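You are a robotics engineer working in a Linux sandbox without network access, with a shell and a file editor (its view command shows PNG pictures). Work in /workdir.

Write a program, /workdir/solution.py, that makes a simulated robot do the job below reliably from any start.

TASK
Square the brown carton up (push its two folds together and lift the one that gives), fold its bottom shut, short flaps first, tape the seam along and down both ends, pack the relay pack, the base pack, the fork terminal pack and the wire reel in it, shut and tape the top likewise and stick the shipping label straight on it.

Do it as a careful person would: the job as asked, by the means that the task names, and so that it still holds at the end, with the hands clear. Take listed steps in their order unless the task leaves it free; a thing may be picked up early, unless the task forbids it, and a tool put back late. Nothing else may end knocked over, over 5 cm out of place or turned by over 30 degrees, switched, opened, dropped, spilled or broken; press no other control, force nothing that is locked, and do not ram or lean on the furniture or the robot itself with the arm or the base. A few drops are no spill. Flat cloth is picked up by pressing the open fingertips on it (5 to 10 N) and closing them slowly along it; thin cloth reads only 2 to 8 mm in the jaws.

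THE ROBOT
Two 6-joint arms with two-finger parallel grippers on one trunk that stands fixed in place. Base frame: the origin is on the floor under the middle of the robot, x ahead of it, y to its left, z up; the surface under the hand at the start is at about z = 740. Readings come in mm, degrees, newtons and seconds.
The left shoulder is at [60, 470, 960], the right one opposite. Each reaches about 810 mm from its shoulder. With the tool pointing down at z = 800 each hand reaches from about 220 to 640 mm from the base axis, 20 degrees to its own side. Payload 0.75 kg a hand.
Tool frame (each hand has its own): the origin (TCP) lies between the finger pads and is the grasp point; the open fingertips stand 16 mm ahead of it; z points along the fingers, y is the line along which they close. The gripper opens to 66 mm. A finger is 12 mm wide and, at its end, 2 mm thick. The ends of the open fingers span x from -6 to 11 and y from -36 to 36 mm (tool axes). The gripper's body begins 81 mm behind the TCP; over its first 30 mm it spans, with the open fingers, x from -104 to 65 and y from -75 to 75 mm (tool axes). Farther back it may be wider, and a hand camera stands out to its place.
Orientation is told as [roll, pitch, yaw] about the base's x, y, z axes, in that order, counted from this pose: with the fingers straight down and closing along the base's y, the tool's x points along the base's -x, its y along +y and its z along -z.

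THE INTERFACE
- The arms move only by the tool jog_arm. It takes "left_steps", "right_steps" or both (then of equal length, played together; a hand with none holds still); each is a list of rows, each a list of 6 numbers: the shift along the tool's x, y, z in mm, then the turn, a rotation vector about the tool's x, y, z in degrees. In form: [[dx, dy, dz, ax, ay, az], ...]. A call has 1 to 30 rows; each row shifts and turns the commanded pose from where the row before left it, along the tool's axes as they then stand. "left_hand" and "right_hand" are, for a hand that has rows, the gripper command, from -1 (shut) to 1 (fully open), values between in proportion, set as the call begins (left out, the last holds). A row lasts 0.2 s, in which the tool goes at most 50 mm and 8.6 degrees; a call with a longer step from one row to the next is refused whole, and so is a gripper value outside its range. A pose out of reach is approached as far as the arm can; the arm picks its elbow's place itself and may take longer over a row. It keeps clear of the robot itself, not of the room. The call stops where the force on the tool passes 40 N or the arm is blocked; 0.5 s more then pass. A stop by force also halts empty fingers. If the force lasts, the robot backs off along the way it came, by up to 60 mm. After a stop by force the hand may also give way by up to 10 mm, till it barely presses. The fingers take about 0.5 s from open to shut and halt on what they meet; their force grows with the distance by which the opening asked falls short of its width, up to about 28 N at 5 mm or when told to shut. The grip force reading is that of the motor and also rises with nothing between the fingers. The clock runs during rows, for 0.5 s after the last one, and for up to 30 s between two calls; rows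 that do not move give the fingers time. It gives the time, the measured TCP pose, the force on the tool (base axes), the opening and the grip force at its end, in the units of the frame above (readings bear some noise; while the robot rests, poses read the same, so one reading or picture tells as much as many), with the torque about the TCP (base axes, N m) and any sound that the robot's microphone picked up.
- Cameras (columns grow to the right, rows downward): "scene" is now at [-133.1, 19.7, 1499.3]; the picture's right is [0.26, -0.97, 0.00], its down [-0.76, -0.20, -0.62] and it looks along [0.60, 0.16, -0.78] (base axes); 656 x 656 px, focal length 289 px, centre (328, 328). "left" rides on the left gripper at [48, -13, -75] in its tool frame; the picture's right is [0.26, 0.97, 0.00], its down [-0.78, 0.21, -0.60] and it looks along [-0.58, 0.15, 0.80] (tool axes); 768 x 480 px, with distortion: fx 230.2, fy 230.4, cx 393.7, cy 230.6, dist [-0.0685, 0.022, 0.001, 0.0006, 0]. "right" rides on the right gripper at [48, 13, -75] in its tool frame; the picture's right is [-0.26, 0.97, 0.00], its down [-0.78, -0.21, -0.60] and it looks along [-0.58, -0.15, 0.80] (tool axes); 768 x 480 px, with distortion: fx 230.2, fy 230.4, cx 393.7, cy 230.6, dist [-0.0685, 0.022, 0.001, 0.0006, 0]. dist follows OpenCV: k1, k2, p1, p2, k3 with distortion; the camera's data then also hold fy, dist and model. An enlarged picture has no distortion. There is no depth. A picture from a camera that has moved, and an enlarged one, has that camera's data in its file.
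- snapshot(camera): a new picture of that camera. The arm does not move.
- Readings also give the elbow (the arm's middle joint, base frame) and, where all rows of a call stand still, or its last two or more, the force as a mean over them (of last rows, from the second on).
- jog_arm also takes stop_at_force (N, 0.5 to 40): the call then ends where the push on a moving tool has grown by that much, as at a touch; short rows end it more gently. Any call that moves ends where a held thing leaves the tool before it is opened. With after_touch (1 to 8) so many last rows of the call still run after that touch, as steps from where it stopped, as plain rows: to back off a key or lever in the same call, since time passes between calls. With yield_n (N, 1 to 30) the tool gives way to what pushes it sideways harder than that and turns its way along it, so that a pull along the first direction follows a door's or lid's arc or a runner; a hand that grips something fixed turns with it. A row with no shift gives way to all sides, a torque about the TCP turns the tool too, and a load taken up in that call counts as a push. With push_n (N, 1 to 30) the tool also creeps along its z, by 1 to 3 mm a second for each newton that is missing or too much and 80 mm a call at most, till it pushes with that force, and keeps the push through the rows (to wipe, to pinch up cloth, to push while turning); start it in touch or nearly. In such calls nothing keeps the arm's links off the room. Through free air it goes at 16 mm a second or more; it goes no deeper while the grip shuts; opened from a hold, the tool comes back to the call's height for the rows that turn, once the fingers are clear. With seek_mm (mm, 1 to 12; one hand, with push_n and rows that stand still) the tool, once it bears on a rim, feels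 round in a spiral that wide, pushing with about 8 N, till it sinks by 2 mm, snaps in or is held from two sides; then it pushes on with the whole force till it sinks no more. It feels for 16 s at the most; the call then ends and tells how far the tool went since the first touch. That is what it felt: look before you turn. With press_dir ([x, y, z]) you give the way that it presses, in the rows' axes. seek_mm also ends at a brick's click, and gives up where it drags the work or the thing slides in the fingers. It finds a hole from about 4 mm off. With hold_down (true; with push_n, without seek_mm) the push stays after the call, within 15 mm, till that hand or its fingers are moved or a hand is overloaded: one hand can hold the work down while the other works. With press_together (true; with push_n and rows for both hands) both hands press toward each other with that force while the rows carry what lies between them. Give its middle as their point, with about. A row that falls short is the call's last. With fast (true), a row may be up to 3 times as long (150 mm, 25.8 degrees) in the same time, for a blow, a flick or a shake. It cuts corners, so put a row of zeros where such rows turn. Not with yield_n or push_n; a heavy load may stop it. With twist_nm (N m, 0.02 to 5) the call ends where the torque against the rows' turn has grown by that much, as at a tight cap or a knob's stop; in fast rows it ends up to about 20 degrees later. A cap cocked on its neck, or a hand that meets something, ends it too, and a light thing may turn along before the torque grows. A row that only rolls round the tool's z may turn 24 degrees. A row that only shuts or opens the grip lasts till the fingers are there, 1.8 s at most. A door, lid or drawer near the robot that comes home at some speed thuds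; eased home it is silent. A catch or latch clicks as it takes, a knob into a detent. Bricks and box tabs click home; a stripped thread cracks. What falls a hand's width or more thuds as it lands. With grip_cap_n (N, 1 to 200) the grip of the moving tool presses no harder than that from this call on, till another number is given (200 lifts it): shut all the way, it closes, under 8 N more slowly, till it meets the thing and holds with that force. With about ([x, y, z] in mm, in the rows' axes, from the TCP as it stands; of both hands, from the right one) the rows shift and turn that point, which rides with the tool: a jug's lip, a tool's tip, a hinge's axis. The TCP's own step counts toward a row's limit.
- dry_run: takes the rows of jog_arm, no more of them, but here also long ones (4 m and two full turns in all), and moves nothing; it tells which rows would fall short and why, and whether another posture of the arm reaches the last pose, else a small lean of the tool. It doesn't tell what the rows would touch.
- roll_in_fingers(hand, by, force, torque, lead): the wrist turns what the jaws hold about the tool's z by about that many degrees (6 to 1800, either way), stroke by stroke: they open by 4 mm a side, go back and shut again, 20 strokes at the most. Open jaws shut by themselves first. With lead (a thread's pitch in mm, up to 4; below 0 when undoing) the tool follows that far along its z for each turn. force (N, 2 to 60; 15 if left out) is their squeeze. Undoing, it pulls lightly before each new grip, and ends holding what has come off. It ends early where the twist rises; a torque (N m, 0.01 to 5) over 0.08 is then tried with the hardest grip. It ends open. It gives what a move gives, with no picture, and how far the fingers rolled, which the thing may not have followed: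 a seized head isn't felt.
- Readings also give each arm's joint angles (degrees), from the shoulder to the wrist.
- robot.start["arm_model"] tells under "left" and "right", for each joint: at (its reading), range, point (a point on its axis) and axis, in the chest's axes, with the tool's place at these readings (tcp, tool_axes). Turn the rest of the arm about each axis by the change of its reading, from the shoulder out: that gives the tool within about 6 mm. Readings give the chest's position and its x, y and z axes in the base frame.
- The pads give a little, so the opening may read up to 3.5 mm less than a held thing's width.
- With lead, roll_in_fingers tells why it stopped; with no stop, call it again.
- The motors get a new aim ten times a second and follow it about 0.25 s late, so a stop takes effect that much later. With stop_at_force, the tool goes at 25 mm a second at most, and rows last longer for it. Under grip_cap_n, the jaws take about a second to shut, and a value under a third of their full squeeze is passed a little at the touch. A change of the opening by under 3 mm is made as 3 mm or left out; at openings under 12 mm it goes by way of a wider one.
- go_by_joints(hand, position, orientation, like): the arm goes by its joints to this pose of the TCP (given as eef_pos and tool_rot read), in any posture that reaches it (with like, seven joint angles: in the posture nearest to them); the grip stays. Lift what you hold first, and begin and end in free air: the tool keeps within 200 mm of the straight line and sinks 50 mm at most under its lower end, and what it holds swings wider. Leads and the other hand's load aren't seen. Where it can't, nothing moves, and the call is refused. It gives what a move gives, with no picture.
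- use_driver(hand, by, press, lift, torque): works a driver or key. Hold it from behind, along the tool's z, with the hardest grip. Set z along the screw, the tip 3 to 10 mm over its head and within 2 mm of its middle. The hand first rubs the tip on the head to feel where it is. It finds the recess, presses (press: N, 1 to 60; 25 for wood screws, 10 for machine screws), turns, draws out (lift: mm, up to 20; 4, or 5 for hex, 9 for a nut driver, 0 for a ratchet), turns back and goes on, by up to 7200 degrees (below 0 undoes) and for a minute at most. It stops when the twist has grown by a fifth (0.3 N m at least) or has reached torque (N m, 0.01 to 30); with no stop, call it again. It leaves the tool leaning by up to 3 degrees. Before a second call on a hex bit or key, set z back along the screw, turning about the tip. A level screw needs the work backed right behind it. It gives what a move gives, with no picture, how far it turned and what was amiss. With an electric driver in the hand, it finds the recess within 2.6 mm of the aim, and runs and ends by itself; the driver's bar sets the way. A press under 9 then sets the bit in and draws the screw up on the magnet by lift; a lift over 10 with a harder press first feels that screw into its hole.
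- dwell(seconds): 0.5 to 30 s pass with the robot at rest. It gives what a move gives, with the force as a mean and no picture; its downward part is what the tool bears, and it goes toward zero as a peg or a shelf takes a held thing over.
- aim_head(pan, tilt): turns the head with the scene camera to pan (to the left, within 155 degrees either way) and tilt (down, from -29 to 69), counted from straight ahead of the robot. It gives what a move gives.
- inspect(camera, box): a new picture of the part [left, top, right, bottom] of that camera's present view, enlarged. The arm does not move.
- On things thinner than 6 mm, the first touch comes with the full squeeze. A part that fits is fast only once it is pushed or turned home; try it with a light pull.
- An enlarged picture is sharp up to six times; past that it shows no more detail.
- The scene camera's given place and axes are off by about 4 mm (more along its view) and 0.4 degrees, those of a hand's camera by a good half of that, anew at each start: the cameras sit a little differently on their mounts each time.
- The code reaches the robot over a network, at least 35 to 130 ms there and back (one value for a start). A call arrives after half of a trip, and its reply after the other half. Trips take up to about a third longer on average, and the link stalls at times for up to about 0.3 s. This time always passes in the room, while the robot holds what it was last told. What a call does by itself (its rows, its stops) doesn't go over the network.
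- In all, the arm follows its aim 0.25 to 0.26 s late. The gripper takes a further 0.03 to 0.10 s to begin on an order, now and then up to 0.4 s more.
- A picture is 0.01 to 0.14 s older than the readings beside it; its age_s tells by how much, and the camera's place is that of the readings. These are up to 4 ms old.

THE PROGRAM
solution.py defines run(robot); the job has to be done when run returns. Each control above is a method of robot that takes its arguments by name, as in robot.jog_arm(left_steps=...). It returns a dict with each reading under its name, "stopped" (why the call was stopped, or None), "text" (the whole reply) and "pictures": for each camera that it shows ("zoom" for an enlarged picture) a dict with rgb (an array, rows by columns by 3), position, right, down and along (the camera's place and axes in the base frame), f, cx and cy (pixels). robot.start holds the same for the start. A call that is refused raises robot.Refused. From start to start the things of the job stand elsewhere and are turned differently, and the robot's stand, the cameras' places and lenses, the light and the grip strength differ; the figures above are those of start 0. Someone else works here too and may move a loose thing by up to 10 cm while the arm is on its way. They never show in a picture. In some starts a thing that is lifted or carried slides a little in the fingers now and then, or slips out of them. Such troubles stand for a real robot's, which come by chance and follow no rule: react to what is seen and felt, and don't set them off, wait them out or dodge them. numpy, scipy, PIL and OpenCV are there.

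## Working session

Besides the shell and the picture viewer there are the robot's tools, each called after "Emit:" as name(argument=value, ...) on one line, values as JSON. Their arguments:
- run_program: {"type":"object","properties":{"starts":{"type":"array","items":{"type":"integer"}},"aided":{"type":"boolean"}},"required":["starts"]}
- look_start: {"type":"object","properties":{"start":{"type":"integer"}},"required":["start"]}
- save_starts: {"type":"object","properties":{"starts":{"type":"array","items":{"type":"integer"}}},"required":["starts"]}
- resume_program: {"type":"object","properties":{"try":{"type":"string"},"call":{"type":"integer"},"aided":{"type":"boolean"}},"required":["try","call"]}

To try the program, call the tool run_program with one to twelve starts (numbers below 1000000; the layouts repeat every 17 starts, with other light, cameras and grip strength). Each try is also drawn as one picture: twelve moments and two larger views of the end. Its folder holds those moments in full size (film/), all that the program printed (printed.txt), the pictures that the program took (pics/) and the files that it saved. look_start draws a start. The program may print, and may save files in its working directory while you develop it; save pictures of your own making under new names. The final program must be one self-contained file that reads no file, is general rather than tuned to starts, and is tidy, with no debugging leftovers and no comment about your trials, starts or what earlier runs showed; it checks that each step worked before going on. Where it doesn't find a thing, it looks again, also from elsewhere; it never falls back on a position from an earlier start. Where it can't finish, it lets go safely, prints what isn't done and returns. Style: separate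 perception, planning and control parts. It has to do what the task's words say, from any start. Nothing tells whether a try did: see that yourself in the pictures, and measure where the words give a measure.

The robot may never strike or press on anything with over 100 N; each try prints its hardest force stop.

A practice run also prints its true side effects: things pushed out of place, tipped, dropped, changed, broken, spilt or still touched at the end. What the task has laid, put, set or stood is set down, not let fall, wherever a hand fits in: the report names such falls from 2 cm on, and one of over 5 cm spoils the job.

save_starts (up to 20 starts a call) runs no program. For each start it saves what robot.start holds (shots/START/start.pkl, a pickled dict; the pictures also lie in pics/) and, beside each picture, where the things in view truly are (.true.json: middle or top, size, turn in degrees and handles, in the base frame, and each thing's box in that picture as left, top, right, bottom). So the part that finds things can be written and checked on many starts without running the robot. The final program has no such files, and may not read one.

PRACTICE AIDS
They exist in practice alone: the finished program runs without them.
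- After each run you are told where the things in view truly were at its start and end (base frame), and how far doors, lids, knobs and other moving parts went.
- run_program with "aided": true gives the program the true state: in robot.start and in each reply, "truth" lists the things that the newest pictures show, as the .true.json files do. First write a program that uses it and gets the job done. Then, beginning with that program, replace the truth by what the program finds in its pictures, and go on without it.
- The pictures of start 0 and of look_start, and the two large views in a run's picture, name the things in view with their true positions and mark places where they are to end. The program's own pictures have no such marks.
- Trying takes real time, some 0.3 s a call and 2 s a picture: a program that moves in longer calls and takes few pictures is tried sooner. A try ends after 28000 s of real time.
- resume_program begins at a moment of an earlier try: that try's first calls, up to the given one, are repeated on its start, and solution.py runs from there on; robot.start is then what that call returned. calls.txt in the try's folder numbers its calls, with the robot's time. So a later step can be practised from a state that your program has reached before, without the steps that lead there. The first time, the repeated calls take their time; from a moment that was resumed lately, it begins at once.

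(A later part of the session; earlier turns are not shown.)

```bash
cd /workdir; wc -l src/*.py; cat src/47_packing.py; cat src/48_places.py
```

```text
   225 src/10_geometry.py
   117 src/20_models.py
   207 src/30_perception.py
   182 src/35_finding.py
   136 src/40_planning.py
   131 src/42_room.py
   187 src/44_carton.py
    52 src/46_tape.py
    69 src/47_packing.py
    80 src/48_places.py
   287 src/50_control.py
    55 src/55_eyes.py
   434 src/60_job.py
    12 src/90_run.py
  2174 total
# ----------------------------------------------------------------------------------------------
# Planning: packing and labelling
# ----------------------------------------------------------------------------------------------

# Two layers in the middle leave room at the ends for the short flaps to be creased.
Berth = namedtuple("Berth", "position lean slack")
PACKING = {"relay pack": Berth((-26, -5, 5), -8, 11), "base pack": Berth((36, -5, 5), -8, 25),
           "fork terminal pack": Berth((0, 27, 42), 0, 13), "wire reel": Berth((0, -37, 42), -12, 6.5)}
OVER_FLAPS = 205

LABEL_PINCH = pointing((0, 0, 0), (cos(25), 0, -sin(25)), -Y) @ TIPS_FROM_TCP
LABEL_PLACE = shift(0, 34, CARD / 2)


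def in_berth(carton, x, y, z):
    """An item across the carton, tilted so that the hand above it clears the short flaps."""
    return carton.pose @ shift(x, y, z) @ ry((np.clip(x, -24, 24) - x) / 2) @ rz(-90)


def lowering_path(name, thing, carton):
    """An item comes down a little outside its berth, clear of its neighbour, and then closes up to it."""
    (x, y, z), lean, _ = PACKING[name]
    way = [(x / 2, y, OVER_FLAPS), (1.25 * x, 1.17 * y, z + 55), (1.25 * x, 1.17 * y, z + 8), (x, y, z + 4), (x, y, z)]
    path = [in_berth(carton, *position) @ item_hold(thing, 0, lean) for position in way]
    return [*path[:-1], Press(path[-1], -2 * Z)]


def flap_room(carton):
    return Thing(carton.pose @ shift(z=125), (2 * HALF_LENGTH, 2 * HALF_WIDTH + 104, 50))


def plan_packing(name, thing, carton, obstacles):
    """The left hand's grasp on an item, and its way from there into the item's berth."""
    lean, lowering = PACKING[name].lean, lowering_path(name, thing, carton)
    if carton.holds(thing.pose):
        grasp = in_berth(carton, *carton.local(thing.pose)) @ item_hold(thing, 0, lean)
        return grasp, [shift(z=50) @ grasp, *lowering[1:]]
    plans = []
    for cost, *angles in item_grasps("left", thing, obstacles, lean + np.array([0, -7, 7, -14]), (0, -10, 10)):
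        grasp = thing.pose @ item_hold(thing, *angles)
        path = [grasp, shift(z=OVER_FLAPS - 15) @ grasp, *lowering]
        if path_margin("left", best_posture("left", path), path) > 8:
            room = clearance(poses_along(path[:2]), hand_cloud(66), [flap_room(carton)])
            plans.append((cost + abs(angles[1] - lean) / 3 + max(0, 12 - room), grasp, path[1:]))
    if not plans:
        raise Setback(f"the {name} cannot be taken where it lies")
    return min(plans, key=lambda plan: plan[0])[1:]


def peeling_path(label):
    """The left hand takes the label by its overhanging end and draws it up and off."""
    return [label @ shift(2 - LABEL_LENGTH / 2 - back, 0, FEEDER_HEIGHT + up) @ LABEL_PINCH
            for back, up in ((45, 70), (35, 8), (0, 2), (10, 32), (50, 115), (70, 150))]


def laying_path(carton):
    """The label's hanging end touches down first; the hand then keeps it taut, and at last slips out from under it."""
    taut = LABEL_LENGTH - 2
    way = [(92, 120), (92, 85), *((math.sqrt(taut ** 2 - up ** 2), up) for up in (64, 48, 32, 15)), (152, 22), (175, 90)]
    return [carton.rim @ LABEL_PLACE @ shift(LABEL_LENGTH / 2 - back, 0, up) @ LABEL_PINCH for back, up in way]


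def dabbing_path(label):
    """The open fingertips press the label down along its length."""
    touches = [label @ from_side("left", (x, 0, 2), 55) for x in (20, 0, -20)]
    return [waypoint for touch in touches
            for waypoint in (shift(z=14) @ touch, touch, Press(touch, -8 * Z), touch, shift(z=14) @ touch)]


# ----------------------------------------------------------------------------------------------
# Planning: where on the table each piece of work is done
# ----------------------------------------------------------------------------------------------

ORIGIN = on_table(0, 0, 0)
CARTON_CLOUD = place(ORIGIN, box_cloud(2 * (np.array([HALF_LENGTH, HALF_WIDTH, HALF_HEIGHT]) + CARD)))


def hand_poses(*paths_by_hand):
    return [(hand, pose) for paths in paths_by_hand for hand, path in paths.items() for pose in poses_along(path, 40)]


def swept(poses, below=math.inf):
    cloud = np.vstack([place(pose, hand_cloud(50)) for _, pose in poses])
    return cloud[cloud[:, 2] < TABLE + below]


def best_place(wish, leeway, clouds, obstacles, poses=()):
    """The place near a wished one where work that is planned about the origin has room, and its poses are in reach."""
    cloud = np.unique(np.round(np.vstack(clouds) / 6), axis=0) * 6
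    least, best = math.inf, None
    for offset in sorted(block(*leeway), key=lambda offset: length(offset * (1.5, 1, 3))):
        cost, there = length(offset * (1.5, 1, 3)), on_table(*wish + offset, -TABLE)
        if cost > least:
            break
        cost += max([0, *(-spare_reach(hand, there @ pose) for hand, pose in poses)])
        for thing in obstacles:
            cost += max(0, 22 - clearance([there], cloud, [thing])) ** 2 / 4 if cost < least else 0
        if cost < least:
            least, best = cost, there @ ORIGIN
    return best


def squaring_place(bench, obstacles):
    lying = place(ORIGIN, np.vstack([lattice((-128, 128), (-262, 112), (8, 8)), lattice((-128, 128), (-113, 113), (70, 70))]))
    overbent = place(ORIGIN @ shift(y=HALF_LENGTH) @ rx(180 - WALL_OVERBEND), lattice((-126, 126), (0, 150), (0, 0)))
    coming, _, _ = standing_up_paths(Sleeve(ORIGIN, 82), Carton(ORIGIN, False, OPEN))
    hands = swept(hand_poses(closing_in_paths(ORIGIN), coming), 100)
    return best_place((bench.near + 115, -10, 0), (range(-40, 21, 10), range(-80, 41, 10), [0]),
                      [lying, overbent, hands], obstacles)


def standing_place(bench, obstacles):
    """A place with room for the carton to be turned round."""
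    turning = place(ORIGIN, drum(0, 0, math.hypot(HALF_LENGTH, HALF_WIDTH) + 4, (0, 35, 70), 36))
    return best_place((bench.near + 100, -20, -90), (range(-16, 17, 8), range(-30, 31, 10), [0]), [turning], obstacles)


def sealing_place(carton, bench, obstacles):
    carton = carton._replace(pose=ORIGIN)
    taping = hand_poses(*({"right": part} for part in tape_run(carton.rim, GUN_HANGING, 0)))
    folding = hand_poses(long_flap_paths(carton), {"left": holding_path(carton.rim)})
    gun = [place(pose @ inverse(GUN_HANGING), GUN_CLOUD) for _, pose in taping]
    clouds = [CARTON_CLOUD, swept(taping + folding), *gun]
    if not carton.is_upright:
        clouds.append(swept(hand_poses(turning_over_paths(carton, carton)[0]), 100))
    return best_place((bench.near + 108, -55, -21), (range(-16, 17, 8), range(-90, 61, 10), (-5, 0, 5)),
                      clouds, obstacles, taping + folding)


def packing_place(bench, fixed, items):
    carton = Carton(ORIGIN, True, OPEN)
    reaching = hand_poses(*({"left": lowering_path(name, thing, carton)[1:]} for name, thing in items.items()))
    flaps = place(flap_room(carton).pose, box_cloud(flap_room(carton).size))
    hands = swept(hand_poses(turning_over_paths(carton, carton)[2]), 100)
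    over_items = [Thing(thing.pose @ shift(z=130), (130, 150, 100)) for thing in items.values()]
    return best_place((bench.near + 108, 0, 0), (range(-16, 17, 8), range(-50, 41, 10), [0]),
                      [CARTON_CLOUD, flaps, hands], fixed + list(items.values()) + over_items, reaching)


def labelling_place(carton, label, fixed):
    """The nearest place to the right where the carton is out of the way of the hand that fetches the label."""
    fetching = Thing(label @ shift(-200, 20, FEEDER_HEIGHT), (300, 170, 200))
    here = carton._replace(pose=ORIGIN)
    shifting = hand_poses(shifting_paths(here, here)[2])
    poses = shifting + hand_poses({"left": laying_path(here)}, {"left": dabbing_path(here.rim @ LABEL_PLACE)})
    return best_place(spot_of(carton.pose), ([0], range(-200, 1, 10), (-10, 0, 10)),
                      [CARTON_CLOUD, CARTON_CLOUD + 60 * Z, swept(shifting, 50)], [*fixed, fetching], poses)
```

```bash
cd /workdir; cat src/60_job.py; cat src/90_run.py; cat solution.py; cat dev/h.py
```

```text
# ----------------------------------------------------------------------------------------------
# The job
# ----------------------------------------------------------------------------------------------

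class Job:
    """Each step looks, returns True if its work is seen to be done, and otherwise makes one attempt at it."""

    def __init__(self, link):
        self.robot = Robot(link)
        self.eyes = Eyes(self.robot)
        self.bench = self.label = self.gun = self.hold = self.sleeve = self.carton = None
        self.items = {}
        self.attempt = 0
        self.is_far_end_taped = False

    def steps(self):
        return [("looking over the table", self.look_over_table, 3),
                ("making room for the carton", self.make_room, 16),
                ("drawing the carton to the middle", self.draw_carton_in, 7),
                ("squaring the carton up", self.square_up, 6),
                ("standing the carton up", self.stand_carton_up, 4),
                *self.sealing_steps("bottom"),
                ("turning the carton over", self.turn_over, 4),
                ("spreading the top flaps", self.spread_flaps, 5),
                *((f"packing the {name}", functools.partial(self.pack, name), 8) for name in PACKING),
                *self.sealing_steps("top"),
                ("clearing the way to the label", self.place_for_labelling, 5),
                ("sticking the label on", self.stick_label, 4),
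                ("pressing the label down", self.press_label, 3)]

    def sealing_steps(self, end):
        return [(f"placing the carton to shut its {end}", self.place_for_sealing, 5),
                (f"folding the short {end} flaps", self.fold_short_flaps, 5),
                (f"folding the long {end} flaps", self.fold_long_flaps, 4),
                (f"taping the {end}", self.tape, 6)]

    def persist(self, step, attempts):
        reason = Setback("it did not come out right")
        for attempt in range(attempts):
            self.attempt = attempt
            try:
                if step():
                    return
            except Setback as setback:
                reason = setback
                self.back_off()
        raise reason

    def back_off(self):
        self.robot.let_go(TABLE + 280)

    def is_placed(self, pose, goal):
        return is_near(pose, goal, 10 + 3 * self.attempt, 4 + 2 * self.attempt)

    @property
    def fixed(self):
        return fixtures(self.bench, self.label, self.gun)

    @property
    def obstacles(self):
        return self.fixed + list(self.items.values())

    def look_over_table(self):
        robot, eyes = self.robot, self.eyes
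        robot.lift(SIDE, TABLE + 260)
        robot.park()
        robot.start_cameras()
        self.calibrate_on(eyes.sleeve().pose)
        self.sleeve, self.gun, self.label = eyes.sleeve(), eyes.lying_gun(), eyes.fed_label()
        self.bench = find_bench(eyes.overview(), place(self.sleeve.pose, FLAT_CARTON))
        self.items = {name: eyes.item(name, self.gun) for name in ITEMS}
        return True

    def calibrate_on(self, flat):
        robot = self.robot
        region = place(flat, block((-190, 190), (-330, 180), (0,)))
        scene, sightings = robot.look("scene", region), []
        for hand, arm in robot.arms.items():
            for joints in viewing_postures(hand, robot.mounts[hand], region.mean(0), 7):
                robot.swing(hand, route_between(hand, arm.goal, joints, TABLE + 160))
                robot.wait(0.5)
                sightings.append((hand, arm.joints, robot.look(hand, region)))
            robot.park(hand)
        fit, mounts, offsets = calibrate(scene, (*flat[:2, 3], yaw_of(flat)), sightings, robot.mounts)
        require(fit, "flat carton", 0.55, 0.88)
        robot.adopt_calibration(mounts, offsets, sightings)

    def find_item(self, name):
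        """Looks for an item and tells whether it is where it was thought to be."""
        before = self.items[name]
        self.items[name] = now = self.eyes.item(name, self.gun, self.carton, before.pose)
        turn = 0 if ITEMS[name].is_round else wrap(yaw_of(now.pose) - yaw_of(before.pose), 180)
        return length(now.pose[:3, 3] - before.pose[:3, 3]) < 3 and abs(turn) < 5

    def take_item(self, name, hand, grasp, onward, above, waiting=TABLE + 85):
        robot = self.robot
        way = way_in(grasp)
        robot.approach({hand: way + onward}, above)
        robot.move({hand: [raised(way[0], waiting)]}, FAST, {hand: 66})
        robot.settle(hand)
        if not self.find_item(name):
            raise Setback(f"the {name} was moved")
        robot.move({hand: way}, SLOW)
        robot.take(hand, name, self.items[name].size[1], squeeze=9)

    def make_room(self):
        robot = self.robot
        flat = Thing(self.sleeve.pose @ shift(y=-75), (254, 372, 12))
        for name in sorted(self.items, key=lambda name: -self.items[name].pose[1, 3]):
            others = [thing for other, thing in self.items.items() if other != name]
            if not plan_setting_aside(self.items[name], self.bench, others, self.fixed + [flat]):
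                continue
            self.find_item(name)
            plan = plan_setting_aside(self.items[name], self.bench, others, self.fixed + [flat])
            if plan:
                hand, grasp, path = plan
                robot.park(other_hand(hand))
                self.take_item(name, hand, grasp, path, TABLE + 120)
                robot.move({hand: path[:-2]})
                robot.move({hand: path[-2:]}, SLOW)
                robot.grip({hand: 66})
                robot.move({hand: [path[-1] @ shift(z=-35), raised(path[-1] @ shift(z=-45), TABLE + 130)]})
                self.items[name] = Thing(on_table(*path[-1][:2, 3], 0), self.items[name].size)
                self.find_item(name)
                return False
        robot.park()
        return all([self.find_item(name) for name in self.items])

    def draw_carton_in(self):
        robot = self.robot
        self.sleeve = self.eyes.sleeve(self.sleeve)
        goal = squaring_place(self.bench, self.obstacles)
        if self.is_placed(self.sleeve.pose, goal):
            return True
        path = dragging_path(dragging_way(self.sleeve.pose, goal, self.obstacles))
        robot.approach({"right": path}, TABLE + 120)
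        robot.move({"right": path[:1]}, grip={"right": 66})
        robot.move({"right": path}, SLOW)
        robot.lift(["right"], TABLE + 150)
        self.sleeve = self.sleeve._replace(pose=goal)
        return False

    def square_up(self):
        robot = self.robot
        self.sleeve = sleeve = self.eyes.sleeve(self.sleeve)
        if sleeve.rise > 74:
            return True
        paths = closing_in_paths(sleeve.pose)
        if sleeve.rise > 14:
            del paths["right"]
        robot.approach(paths, TABLE + 190)
        robot.move({hand: path[:1] for hand, path in paths.items()}, grip=dict.fromkeys(paths, 44))
        robot.settle(*paths)
        robot.move(paths, CREEP)
        robot.move({"left": [blocking_pose(sleeve.pose)]})
        if "right" in paths:
            robot.move({"right": lifting_path(sleeve.pose)}, 6)
            robot.wait(8)
            robot.move({"right": [shift(*sleeve.pose[:3, 1] * -130) @ robot.arms["right"].aim]}, 10)
            self.sleeve = sleeve = self.eyes.sleeve(Sleeve(sleeve.pose, 28))
            if sleeve.rise < 14:
                raise Setback("the fold did not come up")
        self.bend_past_square(sleeve)
        return False

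    def bend_past_square(self, sleeve):
        """Card springs back, so the walls are held well past upright until their creases have set."""
        robot = self.robot
        rising = [astride_fold(sleeve.pose, sleeve.rise) @ shift(z=-45), *raising_path(sleeve.pose, sleeve.rise, 96)]
        bending = raising_path(sleeve.pose, 96, WALL_OVERBEND)
        robot.lift(["right"], TABLE + 170)
        robot.approach({"right": rising + bending}, TABLE + 170)
        robot.move({"right": rising[:1]}, grip={"right": 26})
        robot.move({"right": rising}, SLOW)
        robot.move({"left": [shift(0, out, up) @ robot.arms["left"].aim for out, up in ((20, 15), (25, 70), (140, 190))]})
        robot.move({"right": bending}, 10)
        robot.wait(CREASE_SECONDS)
        robot.move({"right": [*(astride_fold(sleeve.pose, rise, 149) for rise in steps(WALL_OVERBEND, 80, 10)),
                              astride_fold(sleeve.pose, 60, 240)]}, 10)
        self.sleeve = Sleeve(sleeve.pose, 82)

    def see_carton(self):
        self.carton = self.eyes.carton(self.carton)
        return self.carton

    def carry_between_hands(self, paths, goal):
        robot = self.robot
        coming, carrying, going = paths
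        robot.approach({hand: coming[hand] + carrying[hand] for hand in SIDE}, TABLE + 200)
        robot.move(coming, grip=dict.fromkeys(SIDE, 66))
        robot.settle(*SIDE)
        robot.move(carrying, 12)
        self.carton = goal
        robot.move(going, 12)

    def carry_by_flaps(self, goal, hold_seconds=0.5):
        robot = self.robot
        paths = carrying_paths(self.carton, goal)
        above = self.carton.rim[2, 3] + 100
        robot.lift(SIDE, above)
        robot.approach(paths, above)
        robot.move(part_of(paths, 0, 1), grip=dict.fromkeys(SIDE, 55))
        robot.move(part_of(paths, 1, 2), 12)
        robot.grip(dict.fromkeys(SIDE, 0), 15)
        if not all(1 < arm.opening < 9 for arm in robot.arms.values()):
            raise Setback("a long flap is not between the fingers")
        robot.move(part_of(paths, 2, -1), 10)
        self.carton = self.carton._replace(pose=goal.pose)
        robot.wait(hold_seconds)
        robot.grip(dict.fromkeys(SIDE, 55))
        robot.move(part_of(paths, -1))
        robot.lift(SIDE, above)
        robot.park()

    def stand_carton_up(self):
        if self.carton is None:
            self.sleeve = self.eyes.sleeve(self.sleeve)
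            goal = Carton(standing_place(self.bench, self.obstacles), False, OPEN)
            self.carry_between_hands(standing_up_paths(self.sleeve, goal), goal)
        return bool(self.see_carton())

    def place_for_sealing(self):
        carton = self.see_carton()
        goal = carton._replace(pose=sealing_place(carton, self.bench, self.obstacles))
        if self.is_placed(carton.pose, goal.pose):
            return True
        self.carry_by_flaps(goal)
        return False

    def fold_short_flaps(self):
        robot, carton = self.robot, self.see_carton()
        if min(carton.short_flaps) > 84 - 4 * self.attempt:
            return True
        paths = short_flap_paths(carton.rim)
        above = carton.rim[2, 3] + 100
        robot.approach(paths, above)
        robot.move(part_of(paths, 0, 2), grip=dict.fromkeys(SIDE, 60))
        robot.move(part_of(paths, 2), SLOW)
        robot.grip(dict.fromkeys(SIDE, 21), 12)
        robot.wait(CREASE_SECONDS)
        near, far = (CREASE_SHARE * short_flap_bend(carton.rim, arm.pose, arm.opening) for arm in robot.arms.values())
        self.carton = carton.with_short_flaps(far, near)
        robot.grip(dict.fromkeys(SIDE, 60))
        robot.lift(SIDE, above)
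        robot.park()
        return False

    def fold_long_flaps(self):
        robot, carton = self.robot, self.see_carton()
        if min(carton.long_flaps) > 32:
            return True
        paths = long_flap_paths(carton)
        above = carton.rim[2, 3] + 85
        robot.approach(paths, above)
        robot.move(part_of(paths, 0, 2), grip=dict.fromkeys(SIDE, 66))
        robot.move(part_of(paths, 2), SLOW)
        robot.wait(CREASE_SECONDS)
        self.carton = carton.with_long_flaps(90 * CREASE_SHARE, 90 * CREASE_SHARE)
        robot.lift(SIDE, above)
        robot.park()
        return False

    def tape(self):
        carton = self.see_carton()
        if self.is_far_end_taped and not tape_gaps(self.eyes.view_of(carton), carton):
            self.gun, self.is_far_end_taped = self.eyes.lying_gun(self.gun), False
            return True
        self.take_gun()
        self.show_gun()
        self.run_tape(4 + min(2, self.attempt))
        self.robot.put_back("right")
        self.robot.lift(["right"], TABLE + 150)
        self.robot.park("right")
        return False

    def take_gun(self):
        robot, arm = self.robot, self.robot.arms["right"]
        self.gun = gun = self.eyes.lying_gun(self.gun)
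        grasp = gun @ GUN_TAKEN
        robot.swing("right", route_between("right", arm.goal, postures("right", shift(z=110) @ grasp)[0], TABLE + 120))
        robot.move({"right": [shift(z=60) @ grasp]}, grip={"right": 55})
        robot.settle("right")
        self.gun = self.eyes.lying_gun(gun)
        if not is_near(gun, self.gun, 8, 6):
            raise Setback("the tape gun was moved")
        robot.move({"right": [grasp]}, SLOW)
        robot.take("right", "tape gun", 21, 14, 5)
        self.adopt_hold(GUN_HANGING)
        robot.move({"right": [shift(z=110) @ grasp]}, SLOW)
        robot.grip({"right": 0})
        robot.move({"right": [shift(z=190) @ grasp]})

    def adopt_hold(self, hold):
        arm = self.robot.arms["right"]
        self.hold = hold
        arm.load, arm.contact = (GUN_WEIGHT, place(inverse(hold), 20 * X)), place(inverse(hold), ROLLER)

    def show_gun(self):
        """The gun turns in the fingers under its own weight, so its hold is measured as it hangs."""
        robot, arm = self.robot, self.robot.arms["right"]
        robot.sweep("right", postures("right", showing_gun(self.carton) @ self.hold)[0])
        rough = arm.pose @ inverse(self.hold)
        self.adopt_hold(inverse(fit_held_gun(self.eyes.close_up(rough, GUN_WITH_TAPE, 45), rough)) @ arm.pose)

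    def run_tape(self, force):
        robot, right = self.robot, self.robot.arms["right"]
        holding = holding_path(self.carton.rim)
        above = self.carton.rim[2, 3] + 70
        robot.approach({"left": holding}, above)
        robot.move({"left": holding[:2]}, grip={"left": 50})
        robot.move({"left": holding[2:]}, SLOW)
        shut = self.eyes.carton(self.carton._replace(flaps=SHUT))
        if min(shut.long_flaps) < 80:
            raise Setback("the long flaps are not held down")
        run = tape_run(shut.rim, self.hold, force)
        beside = shift(z=above - TABLE - 200) @ showing_gun(shut) @ self.hold
        robot.move({"right": [beside]}, FAST)
        robot.sweep("right", postures("right", run.far_end[0])[0])
        self.is_far_end_taped |= "rip" in self.roll_on_wall(run.far_end)
        robot.sweep("right", postures("right", run.first_stretch[0])[1])
        robot.settle("right", tolerance=4)
        robot.move({"right": run.first_stretch}, 6)
        robot.move({"left": steadying_path(shut.rim)}, 12)
        robot.move({"right": run.second_stretch}, 6)
        self.carton = shut
        sunk = place(inverse(shut.rim) @ right.pose, right.contact)[2] - CARD / 2 - ROLLER_RADIUS
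        self.roll_on_wall(tape_run(shut.rim @ shift(z=sunk), self.hold, force).near_end)
        robot.lift(["left"], above)
        robot.park("left")
        robot.sweep("right", postures("right", beside)[0])

    def roll_on_wall(self, path):
        """The left hand takes up the roller's push, so that the carton stays put. Returns what was heard."""
        robot, left = self.robot, self.robot.arms["left"]
        robot.move({"right": path[:2]}, 12)
        robot.settle("right", tolerance=4)
        bracing = [Press(left.aim, left.force - force_of(waypoint)) for waypoint in path[2:]]
        return robot.move({"right": path[2:], "left": bracing}, 6)

    def turn_over(self):
        if not self.carton.is_upright:
            goal = Carton(packing_place(self.bench, self.fixed, self.items), True, OPEN)
            self.carry_between_hands(turning_over_paths(self.see_carton(), goal), goal)
            self.robot.lift(SIDE, TABLE + 210)
        return bool(self.see_carton())

    def spread_flaps(self):
        carton = self.see_carton()
        goal = carton._replace(pose=packing_place(self.bench, self.fixed, self.items))
        if self.is_placed(carton.pose, goal.pose):
            goal = carton
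            if max(carton.long_flaps) < -30:
                return True
        self.carry_by_flaps(goal.with_long_flaps(FLAP_SPREAD, FLAP_SPREAD), CREASE_SECONDS)
        self.carton = goal.with_long_flaps(FLAP_SPREAD * CREASE_SHARE, FLAP_SPREAD * CREASE_SHARE)
        return False

    def is_packed(self, name):
        carton, berth = self.see_carton(), PACKING[name]
        try:
            self.find_item(name)
        except Setback:
            if shows_in_carton(self.eyes.view_of(carton), ITEMS[name], carton):
                return True
            raise
        pose = self.items[name].pose
        return carton.holds(pose) and abs(carton.local(pose)[0] - berth.position[0]) < berth.slack + self.attempt ** 3 / 8

    def pack(self, name):
        if self.is_packed(name):
            del self.items[name]
            return True
        robot, carton, thing = self.robot, self.carton, self.items[name]
        grasp, path = plan_packing(name, thing, carton, [other for other in self.obstacles if other is not thing])
        above = TABLE + OVER_FLAPS
        self.take_item(name, "left", grasp, path, above, above if carton.holds(thing.pose) else TABLE + 85)
        robot.move({"left": path[:-3]})
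        robot.settle("left", tolerance=2)
        robot.move({"left": path[-3:]}, SLOW)
        if not is_near(robot.arms["left"].pose, path[-1].pose, 26, 15):
            raise Setback(f"the {name} does not go down into the carton")
        robot.grip({"left": min(66, thing.size[1] + 8)})
        self.items[name] = Thing(carton.pose @ shift(*PACKING[name].position) @ rz(90), thing.size)
        over = lowering_path(name, thing, carton)[0]
        robot.move({"left": [path[-1].pose @ shift(z=-45)]}, SLOW)
        robot.move({"left": [over, shift(y=200) @ over]}, FAST)
        return False

    def place_for_labelling(self):
        carton = self.see_carton()
        goal = carton._replace(pose=labelling_place(carton, self.label, self.fixed))
        if is_near(carton.pose, goal.pose, 11 + 5 * self.attempt, 11):
            return True
        self.carry_between_hands(shifting_paths(carton, goal), goal)
        self.robot.lift(SIDE, TABLE + 150)
        self.robot.park()
        return False

    def stick_label(self):
        robot = self.robot
        self.label = self.eyes.fed_label(self.label)
        peeling, laying = peeling_path(self.label), laying_path(self.see_carton())
        robot.approach({"left": peeling + laying}, TABLE + 150)
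        robot.move({"left": peeling[:2]}, grip={"left": 40})
        robot.settle("left")
        robot.move({"left": peeling[2:3]}, 6)
        robot.take("left", "label", 0, 10)
        robot.move({"left": peeling[3:]}, 6)
        robot.move({"left": laying[:2]})
        if self.eyes.is_label_fed(self.label):
            robot.grip({"left": 40})
            raise Setback("the label has stayed on its feeder")
        robot.settle("left")
        robot.move({"left": laying[2:-2]}, CREEP)
        robot.grip({"left": 8})
        robot.move({"left": laying[-2:]}, 6)
        robot.lift(["left"], TABLE + 180)
        robot.park()
        return True

    def press_label(self):
        robot, carton = self.robot, self.see_carton()
        path = dabbing_path(fit_stuck_label(self.eyes.view_of(carton), carton))
        robot.approach({"left": path}, TABLE + 170)
        robot.move({"left": path[:1]}, grip={"left": 56})
        robot.move({"left": path}, 6)
        robot.lift(["left"], TABLE + 180)
        robot.park()
        carton = self.see_carton()
        if not is_near(fit_stuck_label(self.eyes.view_of(carton), carton), carton.rim @ LABEL_PLACE, 45, 8):
            raise Setback("the label does not lie straight")
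        return True


def run(robot):
    job = Job(robot)
    remaining = job.steps()
    while remaining:
        name, step, attempts = remaining[0]
        try:
            job.persist(step, attempts)
        except Setback as setback:
            print(f"Stopped while {name}: {setback}. Not done: {', '.join(entry[0] for entry in remaining)}.")
            break
        remaining.pop(0)
    job.back_off()
import sys; sys.path.insert(0,'/workdir/dev'); import h
def run(robot): h.go(robot, setbacks=1)
"""dev harness: go(robot, until, resume=(run,stage))"""
import sys,pickle,time,glob,traceback,os;sys.path.insert(0,'/workdir/dev')
import sol
from sol import *
from PIL import Image
np.set_printoptions(precision=1,suppress=True,linewidth=200)
class Spy:
    def __init__(s,robot,n=0):
        s.robot=robot;s.start=robot.start;s.Refused=robot.Refused;s.n=n;s.truth={};s.log=open('log.txt','w');s.job=None;s.clock=0
    def note(s,*a): print(*a,file=s.log,flush=True)
    def where(s):
        f=sys._getframe();o=[]
        while f:
            if isinstance(f.f_locals.get('self'),Job) and f.f_code.co_name!='persist': o.append(f'{f.f_code.co_name}:{f.f_lineno}')
            f=f.f_back
        return o[0] if o else ''
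    def carton(s,all=False):
        o=[]
        for k,t in s.truth.items():
            if k.startswith('brown carton') and (all or t['n']==s.n):
                if 'now' in t:
                    if abs(t['now'])>.9 and 'right wall' not in k and 'back wall' not in k: o.append(''.join(w[0] if w!='back' else 'k' for w in k.split()[2:4])+f"={t['now']:.0f}")
                    elif 'back wall' in k: o.append(f"kw={180-t['now']:.0f}")
                elif 'centre' in t: o.append(f"C{np.int32(t['centre'])} y{t['yaw']:.0f} t{t['tilt']}")
        return ' '.join(sorted(o))
    def __getattr__(s,name):
        def f(**k):
            try: r=getattr(s.robot,name)(**k)
            except s.Refused as e: s.note('REFUSED',name,s.where(),str(e)[:200]);raise
            s.n+=1;s.clock=r.get('clock',s.clock)
            for t in r.get('truth') or []: s.truth[t['name']]=dict(t,n=s.n)
            ex=[l[:200] for l in r['text'].split('\n') if not l.startswith(('left_','right_','chest','head p','clock','stops so far','left joints','right joints'))]
            o=''
            if name=='jog_arm' and s.job:
                for h in SIDE:
                    if h+'_steps' in k:
                        P=hand_pose(h,np.delete(r[h+'_joint angles'],2)+s.job.robot.arms[h].offset);o+=f" {h[0]}{np.int32(np.round(P[:3,3]-TABLE*Z))} o{r[h+'_opening']:.0f}"
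                        if s.job.robot.arms[h].contact.any(): o+=f" rol{np.int32(np.round(place(inverse(s.job.carton.rim)@P,s.job.robot.arms[h].contact)))} q{np.int32(r[h+'_joint angles'][4:])}"
            if name=='inspect': ex=[]
            if name!='go_by_joints' or ex: s.note(s.n,f't{s.clock:.0f}',name[:4],s.where(),o,s.carton() if name!='inspect' else '',*ex)
            return r
        return f
def patch(spy):
    look=Robot.look
    def mylook(self,name,points):
        v=look(self,name,points);os.makedirs('v',exist_ok=True);Image.fromarray(v.rgb).save(f'v/{spy.n:04d}.png')
        pickle.dump((dict(f=v.focal,cx=v.centre[0]+.5,cy=v.centre[1]+.5),v.camera,v.cast,dict(spy.truth),{h:a.joints for h,a in self.arms.items()}),open(f'v/{spy.n:04d}.pkl','wb'));return v
    Robot.look=mylook
    req=sol.require
    def myreq(fit,what,*a,**k): spy.note('   fit',what,fit.values if len(fit.values)<14 else fit.values[21:],f'{fit.seen:.2f} {fit.agreement:.2f}');return req(fit,what,*a,**k)
    sol.require=myreq
def save(job,spy,tag):
    job.robot.link=None
    for v in job.robot.lenses.values(): v.__dict__.pop('colours',None)
    pickle.dump((job,spy.n,spy.truth,tag),open(f'ck_{spy.n}.pkl','wb'));job.robot.link=spy;spy.note('== checkpoint',spy.n,tag)
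def begin(robot,resume=None):
    if resume:
        job,n,truth,tag=pickle.load(open(glob.glob(f'/workdir/runs/{resume[0]}*/ck_{resume[1]}.pkl')[0],'rb'));spy=Spy(robot,n);spy.truth=truth;job.robot.link=spy
        class L: start=pickle.load(open('/workdir/shots/0/start.pkl','rb'))
        J=Job(L)
        for a,b in ((job,J),(job.robot,J.robot),(job.eyes,J.eyes),*((job.robot.arms[h],J.robot.arms[h]) for h in SIDE)):
            for k,v in b.__dict__.items(): a.__dict__.setdefault(k,v)
    else: spy=Spy(robot);job=Job(spy);tag=0
    spy.job=job;patch(spy);return job,spy,tag
class Halt(Exception): pass
def go(robot,until=99,resume=None,setbacks=99,prep=None,attempts=None):
    t0=time.time();job,spy,first=begin(robot,resume);left=[setbacks];marks=[]
    if prep: prep(job,spy)
    try:
        for i,(name,step,n) in enumerate(job.steps()):
            if not first<=i<=until: continue
            marks.append(f'{i}:')
            def wrapped():
                save(job,spy,i);marks[-1]+=f'{spy.n},'
                try: return step()
                except Setback as e:
                    tb=[f'{f.name}:{f.lineno}' for f in traceback.extract_tb(e.__traceback__)[1:4]]
                    print('setback',spy.n,e,*tb);spy.note('SETBACK',e);left[0]-=1
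                    if left[0]<0: raise Halt
                    raise
            job.persist(wrapped,attempts or n);save(job,spy,i+1)
        if until==99: job.back_off()
        print('DONE')
    except (Halt,Setback) as e: print('GAVE UP',name,e)
    finally: print(*marks,'end',spy.n,f'{time.time()-t0:.0f}s')
    return job,spy
```

```bash
cd /workdir; cat src/10_geometry.py src/20_models.py
```

```text
"""Squares up a flat carton, shuts and tapes its bottom, packs it, shuts and tapes its top and labels it.

Lengths are in mm, angles in degrees, forces in N. Poses are 4 x 4 matrices in the base frame;
the pose of a hand is that of the point between its fingertips, with the tool's axes.
"""
import contextlib
import functools
import itertools
import math
import re
from collections import namedtuple

import cv2
import numpy as np
from scipy.spatial.transform import Rotation

# ----------------------------------------------------------------------------------------------
# Geometry
# ----------------------------------------------------------------------------------------------

X, Y, Z = np.eye(3)


def sin(angle):
    return math.sin(math.radians(angle))


def cos(angle):
    return math.cos(math.radians(angle))


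def bearing(y, x):
    return math.degrees(math.atan2(y, x))


def wrap(angle, period=360):
    return (angle + period / 2) % period - period / 2


def length(vector):
    return float(np.linalg.norm(vector))


def unit(vector):
    return np.asarray(vector, float) / length(vector)


def shift(x=0, y=0, z=0):
    return np.array([[1, 0, 0, x], [0, 1, 0, y], [0, 0, 1, z], [0, 0, 0, 1]], float)


def rx(angle):
    c, s = cos(angle), sin(angle)
    return np.array([[1, 0, 0, 0], [0, c, -s, 0], [0, s, c, 0], [0, 0, 0, 1]])


def ry(angle):
    c, s = cos(angle), sin(angle)
    return np.array([[c, 0, s, 0], [0, 1, 0, 0], [-s, 0, c, 0], [0, 0, 0, 1]])


def rz(angle):
    c, s = cos(angle), sin(angle)
    return np.array([[c, -s, 0, 0], [s, c, 0, 0], [0, 0, 1, 0], [0, 0, 0, 1]])


def make_pose(position, axes):
    pose = shift(*position)
    pose[:3, :3] = axes
    return pose


def from_step(step):
    """The pose that a shift and a rotation vector stand for."""
    return make_pose(step[:3], cv2.Rodrigues(np.radians(np.asarray(step[3:], float)))[0])


def step_between(start, end):
    """The shift and rotation vector, in the axes of one pose, that lead to another."""
    change = inverse(start) @ end
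    return np.r_[change[:3, 3], Rotation.from_matrix(change[:3, :3]).as_rotvec(degrees=True)]


def inverse(pose):
    return make_pose(-pose[:3, :3].T @ pose[:3, 3], pose[:3, :3].T)


def blend(start, end, share):
    return start @ from_step(step_between(start, end) * share)


def place(pose, points):
    return np.asarray(points, float) @ pose[:3, :3].T + pose[:3, 3]


def yaw_of(pose):
    return bearing(pose[1, 0], pose[0, 0])


def is_near(pose, other, distance, angle):
    step = step_between(pose, other)
    return length(step[:3]) < distance and length(step[3:]) < angle


def pointing(position, along, camera_side):
    """A hand pose whose fingers point along one direction, with its camera toward another."""
    z = unit(along)
    x = unit(np.asarray(camera_side, float) - z * np.dot(camera_side, z))
    return make_pose(position, np.column_stack([x, np.cross(z, x), z]))


def block(xs, ys, zs):
    return np.array(list(itertools.product(xs, ys, zs)), float)


def drum(x, y, radius, zs, sides=24):
    turns = np.arange(sides) * 360 / sides
    return np.array([(x + radius * cos(a), y + radius * sin(a), z) for z in zs for a in turns])


def shape_of(*bodies):
    """Stacks convex bodies, each given by its corners, into one array."""
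    most = max(len(body) for body in bodies)
    return np.array([np.resize(body, (most, 3)) for body in bodies])


# ----------------------------------------------------------------------------------------------
# Arm kinematics
# ----------------------------------------------------------------------------------------------

SIDE = {"left": 1, "right": -1}
SHOULDER = {hand: np.array([60.0, 470 * side, 960]) for hand, side in SIDE.items()}
JOINT_SIGN = {"left": np.array([-1, 1, 1, -1, 1, -1]), "right": np.ones(6)}
JOINT_LOW = np.array([-175, -104, 2, -175, -105, -175])
JOINT_HIGH = np.array([175, 70, 178, 175, 126, 175])
ELBOW_OFFSET, UPPER_ARM, FOREARM, HAND_LENGTH = 59.55, 300, 300, 215.8
TIPS_FROM_TCP = shift(z=16)
REACH = 588
LINK_WEIGHT = 7.8


def other_hand(hand):
    return "right" if hand == "left" else "left"


def joint_frames(hand, joints):
    q = joints * JOINT_SIGN[hand]
    links = [shift(*SHOULDER[hand]) @ rz(q[0]), ry(q[1]), shift(ELBOW_OFFSET, 0, UPPER_ARM) @ ry(q[2]),
             shift(z=FOREARM) @ rz(q[3]), ry(q[4]), shift(z=HAND_LENGTH) @ rz(q[5])]
    return list(itertools.accumulate(links, np.matmul))


def hand_pose(hand, joints):
    return joint_frames(hand, joints)[-1]


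def joint_axes(hand, frames):
    return np.array([frame[:3, axis] for frame, axis in zip(frames, (2, 1, 1, 2, 1, 2))]) * JOINT_SIGN[hand][:, None]


def lever_arms(hand, joints, point):
    """For each joint, the motion of a point of the hand in m per radian."""
    frames = joint_frames(hand, joints)
    point = place(frames[-1], point)
    return np.cross(joint_axes(hand, frames), [point - frame[:3, 3] for frame in frames]) / 1000


def weight_torques(hand, joints):
    """The torque in N m that the arm's own weight puts on each joint."""
    frames = joint_frames(hand, joints)
    centres = np.array([place(frames[link], (0, 0, along)) for link, along in ((1, 210), (2, 180), (5, -126))])
    levers = [(centres[first:] - frame[:3, 3]).sum(0) for frame, first in zip(frames, (0, 0, 1, 2, 2, 2))]
    return -LINK_WEIGHT * np.cross(joint_axes(hand, frames), levers)[:, 2] / 1000


def wrist_from_shoulder(hand, pose):
    return pose[:3, 3] - HAND_LENGTH * pose[:3, 2] - SHOULDER[hand]


def spare_reach(hand, pose):
    return REACH - length(wrist_from_shoulder(hand, pose))


def within_reach(hand, pose):
    """The pose, leaned about its fingertips toward the shoulder as far as is needed to reach it."""
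    if spare_reach(hand, pose) >= 0:
        return pose
    tips = pose[:3, 3] - SHOULDER[hand]
    allowed = (tips @ tips + HAND_LENGTH ** 2 - REACH ** 2) / (2 * HAND_LENGTH * length(tips))
    if allowed > 1:
        raise Setback(f"a place is beyond the reach of the {hand} hand")
    local = pose[:3, :3].T @ unit(tips)
    lean = math.degrees(math.acos(local[2]) - math.acos(allowed))
    return pose @ from_step(np.r_[0, 0, 0, unit(np.cross(Z, local)) * lean])


def postures(hand, pose):
    """The two sets of joint angles that reach a pose, with the wrist bent either way."""
    pose = within_reach(hand, pose)
    wrist = wrist_from_shoulder(hand, pose)
    upper, kink = math.hypot(ELBOW_OFFSET, UPPER_ARM), bearing(ELBOW_OFFSET, UPPER_ARM)
    bend = math.degrees(math.acos((wrist @ wrist - upper ** 2 - FOREARM ** 2) / (2 * upper * FOREARM)))
    waist = bearing(wrist[1], wrist[0])
    shoulder = (bearing(length(wrist[:2]), wrist[2]) - kink
                - bearing(FOREARM * sin(bend), upper + FOREARM * cos(bend)))
    rest = (rz(waist) @ ry(shoulder + bend + kink)).T @ pose
    pitch = math.degrees(math.acos(min(1, max(-1, rest[2, 2]))))
    return [JOINT_SIGN[hand] * (waist, shoulder, bend + kink, bearing(s * rest[1, 2], s * rest[0, 2]),
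                                s * pitch, bearing(s * rest[2, 1], -s * rest[2, 0])) for s in (1, -1)]


def nearest_posture(hand, pose, joints):
    changes = [wrap(posture - joints) for posture in postures(hand, pose)]
    return joints + min(changes, key=length)


def joint_margin(joints):
    """How far the joints are from their ends; a degree of the shoulder counts threefold, as it moves the hand most."""
    return np.min(np.minimum(joints - JOINT_LOW, JOINT_HIGH - joints) * (1, 3, 1, 1, 1, 1))


class Setback(Exception):
    """A step did not go as planned."""


# ----------------------------------------------------------------------------------------------
# What the things look like
# ----------------------------------------------------------------------------------------------

TABLE = 740
HALF_LENGTH, HALF_WIDTH, HALF_HEIGHT, FLAP, CARD = 110, 75, 50.7, 75, 3
SHORT_HINGE_DROP = 3.5
CREASE_SECONDS, CREASE_FORCE, CREASE_SHARE = 18, 3, 0.6
WALL_OVERBEND, FLAP_SPREAD = 137, -75
OPEN, SHUT = (0, 0, 0, 0), (90, 90, 90, 90)


def on_table(x, y, yaw, height=0):
    return shift(x, y, TABLE + height) @ rz(yaw)


def spot_of(pose):
    return np.array([*pose[:2, 3], yaw_of(pose)])


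def carton_shape(corner=90, upper=OPEN, lower=OPEN):
    """Walls and flaps about the carton's middle. Flap angles, inward, are for the +x, +y, -x and -y sides."""
    across = HALF_WIDTH * np.array([cos(corner), sin(corner), 0])
    bodies = []
    for index in range(4):
        is_long = index % 2
        half = HALF_LENGTH if is_long else HALF_WIDTH
        wall = rz(180 * (index // 2)) @ (shift(*across) @ rz(90) if is_long
                                         else shift(HALF_LENGTH) @ rz(corner - 90)) @ shift(CARD / 2)
        faces = (-CARD / 2, CARD / 2)
        hinge = HALF_HEIGHT - (0 if is_long else SHORT_HINGE_DROP)
        flap = block(faces, (2.3 - half, half - 2.3), (0, FLAP + 0.5))
        bodies.append(place(wall, block(faces, (-half - 1, half + 1), (-hinge, hinge))))
        bodies.append(place(wall @ shift(z=hinge) @ ry(-upper[index]), flap))
        bodies.append(place(wall @ rx(180) @ shift(z=hinge) @ ry(-lower[index]), flap))
    return np.array(bodies)


class Carton(namedtuple("Carton", "pose is_upright flaps")):
    """A squared carton that stands on its open top flaps, or upright on its bottom; `flaps` are the upper ones."""

    @property
    def middle(self):
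        return self.pose @ shift(z=HALF_HEIGHT + (CARD / 2 if self.is_upright else FLAP + 0.5))

    @property
    def rim(self):
        """The frame at the height of the long flaps' hinges."""
        return self.middle @ shift(z=HALF_HEIGHT)

    @property
    def short_flaps(self):
        return self.flaps[::2]

    @property
    def long_flaps(self):
        return self.flaps[1::2]

    def with_short_flaps(self, far, near):
        return self._replace(flaps=(far, self.flaps[1], near, self.flaps[3]))

    def with_long_flaps(self, left, right):
        return self._replace(flaps=(self.flaps[0], left, self.flaps[2], right))

    def local(self, pose):
        return place(inverse(self.pose), pose[:3, 3])

    def holds(self, pose):
        return bool((np.abs(self.local(pose)[:2]) < (HALF_LENGTH, HALF_WIDTH)).all())

    def bodies(self, corner=90):
        return place(self.middle, carton_shape(corner, self.flaps, SHUT if self.is_upright else OPEN))


def sleeve_middle(rise):
    """The middle of a lying carton, from the middle of its lowest wall; its z points to the bottom flaps."""
    return make_pose((0, -HALF_WIDTH * cos(rise), CARD + HALF_WIDTH * sin(rise)), np.column_stack([-Y, Z, -X]))


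def sleeve_shape(rise):
    """The carton lying on a long wall, with its short walls risen from the flat by an angle."""
    return place(sleeve_middle(rise), carton_shape(rise))


MAY_HIDE_CARD = ("dark", "blue", "green", "red")
FLAT_RISE = 2
FLAT_CARTON = sleeve_shape(FLAT_RISE)

Item = namedtuple("Item", "colour size is_round")
ITEMS = {"relay pack": Item("blue", (90, 50, 38), False),
         "base pack": Item("green", (82, 52, 34), False),
         "fork terminal pack": Item("red", (66, 46, 30), False),
         "wire reel": Item("yellow", (56, 56, 36), True)}


def box_shape(long, wide, high):
    return shape_of(block((-long / 2, long / 2), (-wide / 2, wide / 2), (0, high)))


REEL_DISC = shape_of(drum(0, 0, 19.2, (36,)))
LABEL_LENGTH, LABEL_WIDTH, FEEDER_HEIGHT = 114, 76, 75
LABEL = box_shape(LABEL_LENGTH, LABEL_WIDTH, 0.2)
FED_LABEL = LABEL + FEEDER_HEIGHT * Z
FEEDER = box_shape(118, 120, FEEDER_HEIGHT) + 26 * X

GUN_HEIGHT = 29
GUN_HANDLE = np.vstack([block((-154.5, -26), (-23, -8), (-13, 13)), block((-151, -29), (-26.5, -4.5), (-13, 13)),
                        block((-151, -29), (-23, -8), (-17, 17))])
GUN = shape_of(GUN_HANDLE, drum(34, 10.5, 52.2, (-25, 25), 32))
ROLLER, ROLLER_RADIUS = np.array([141.5, -50.5, 0]), 12
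GUN_WITH_TAPE = shape_of(*GUN, np.vstack([drum(*ROLLER[:2], ROLLER_RADIUS, (-24, 24), 12), block((75,), (35,), (-24, 24))]))

HAND_BODY = np.vstack([block((-6, 11), (-36, 36), (0,)), block((-25, 25), (-75, 75), (-97, -127)),
                       block((-104,), (-22, 22), (-106, -151)), block((65,), (-20, 20), (-97,)),
                       block((-35, 35), (-35, 35), (-250,))])
```

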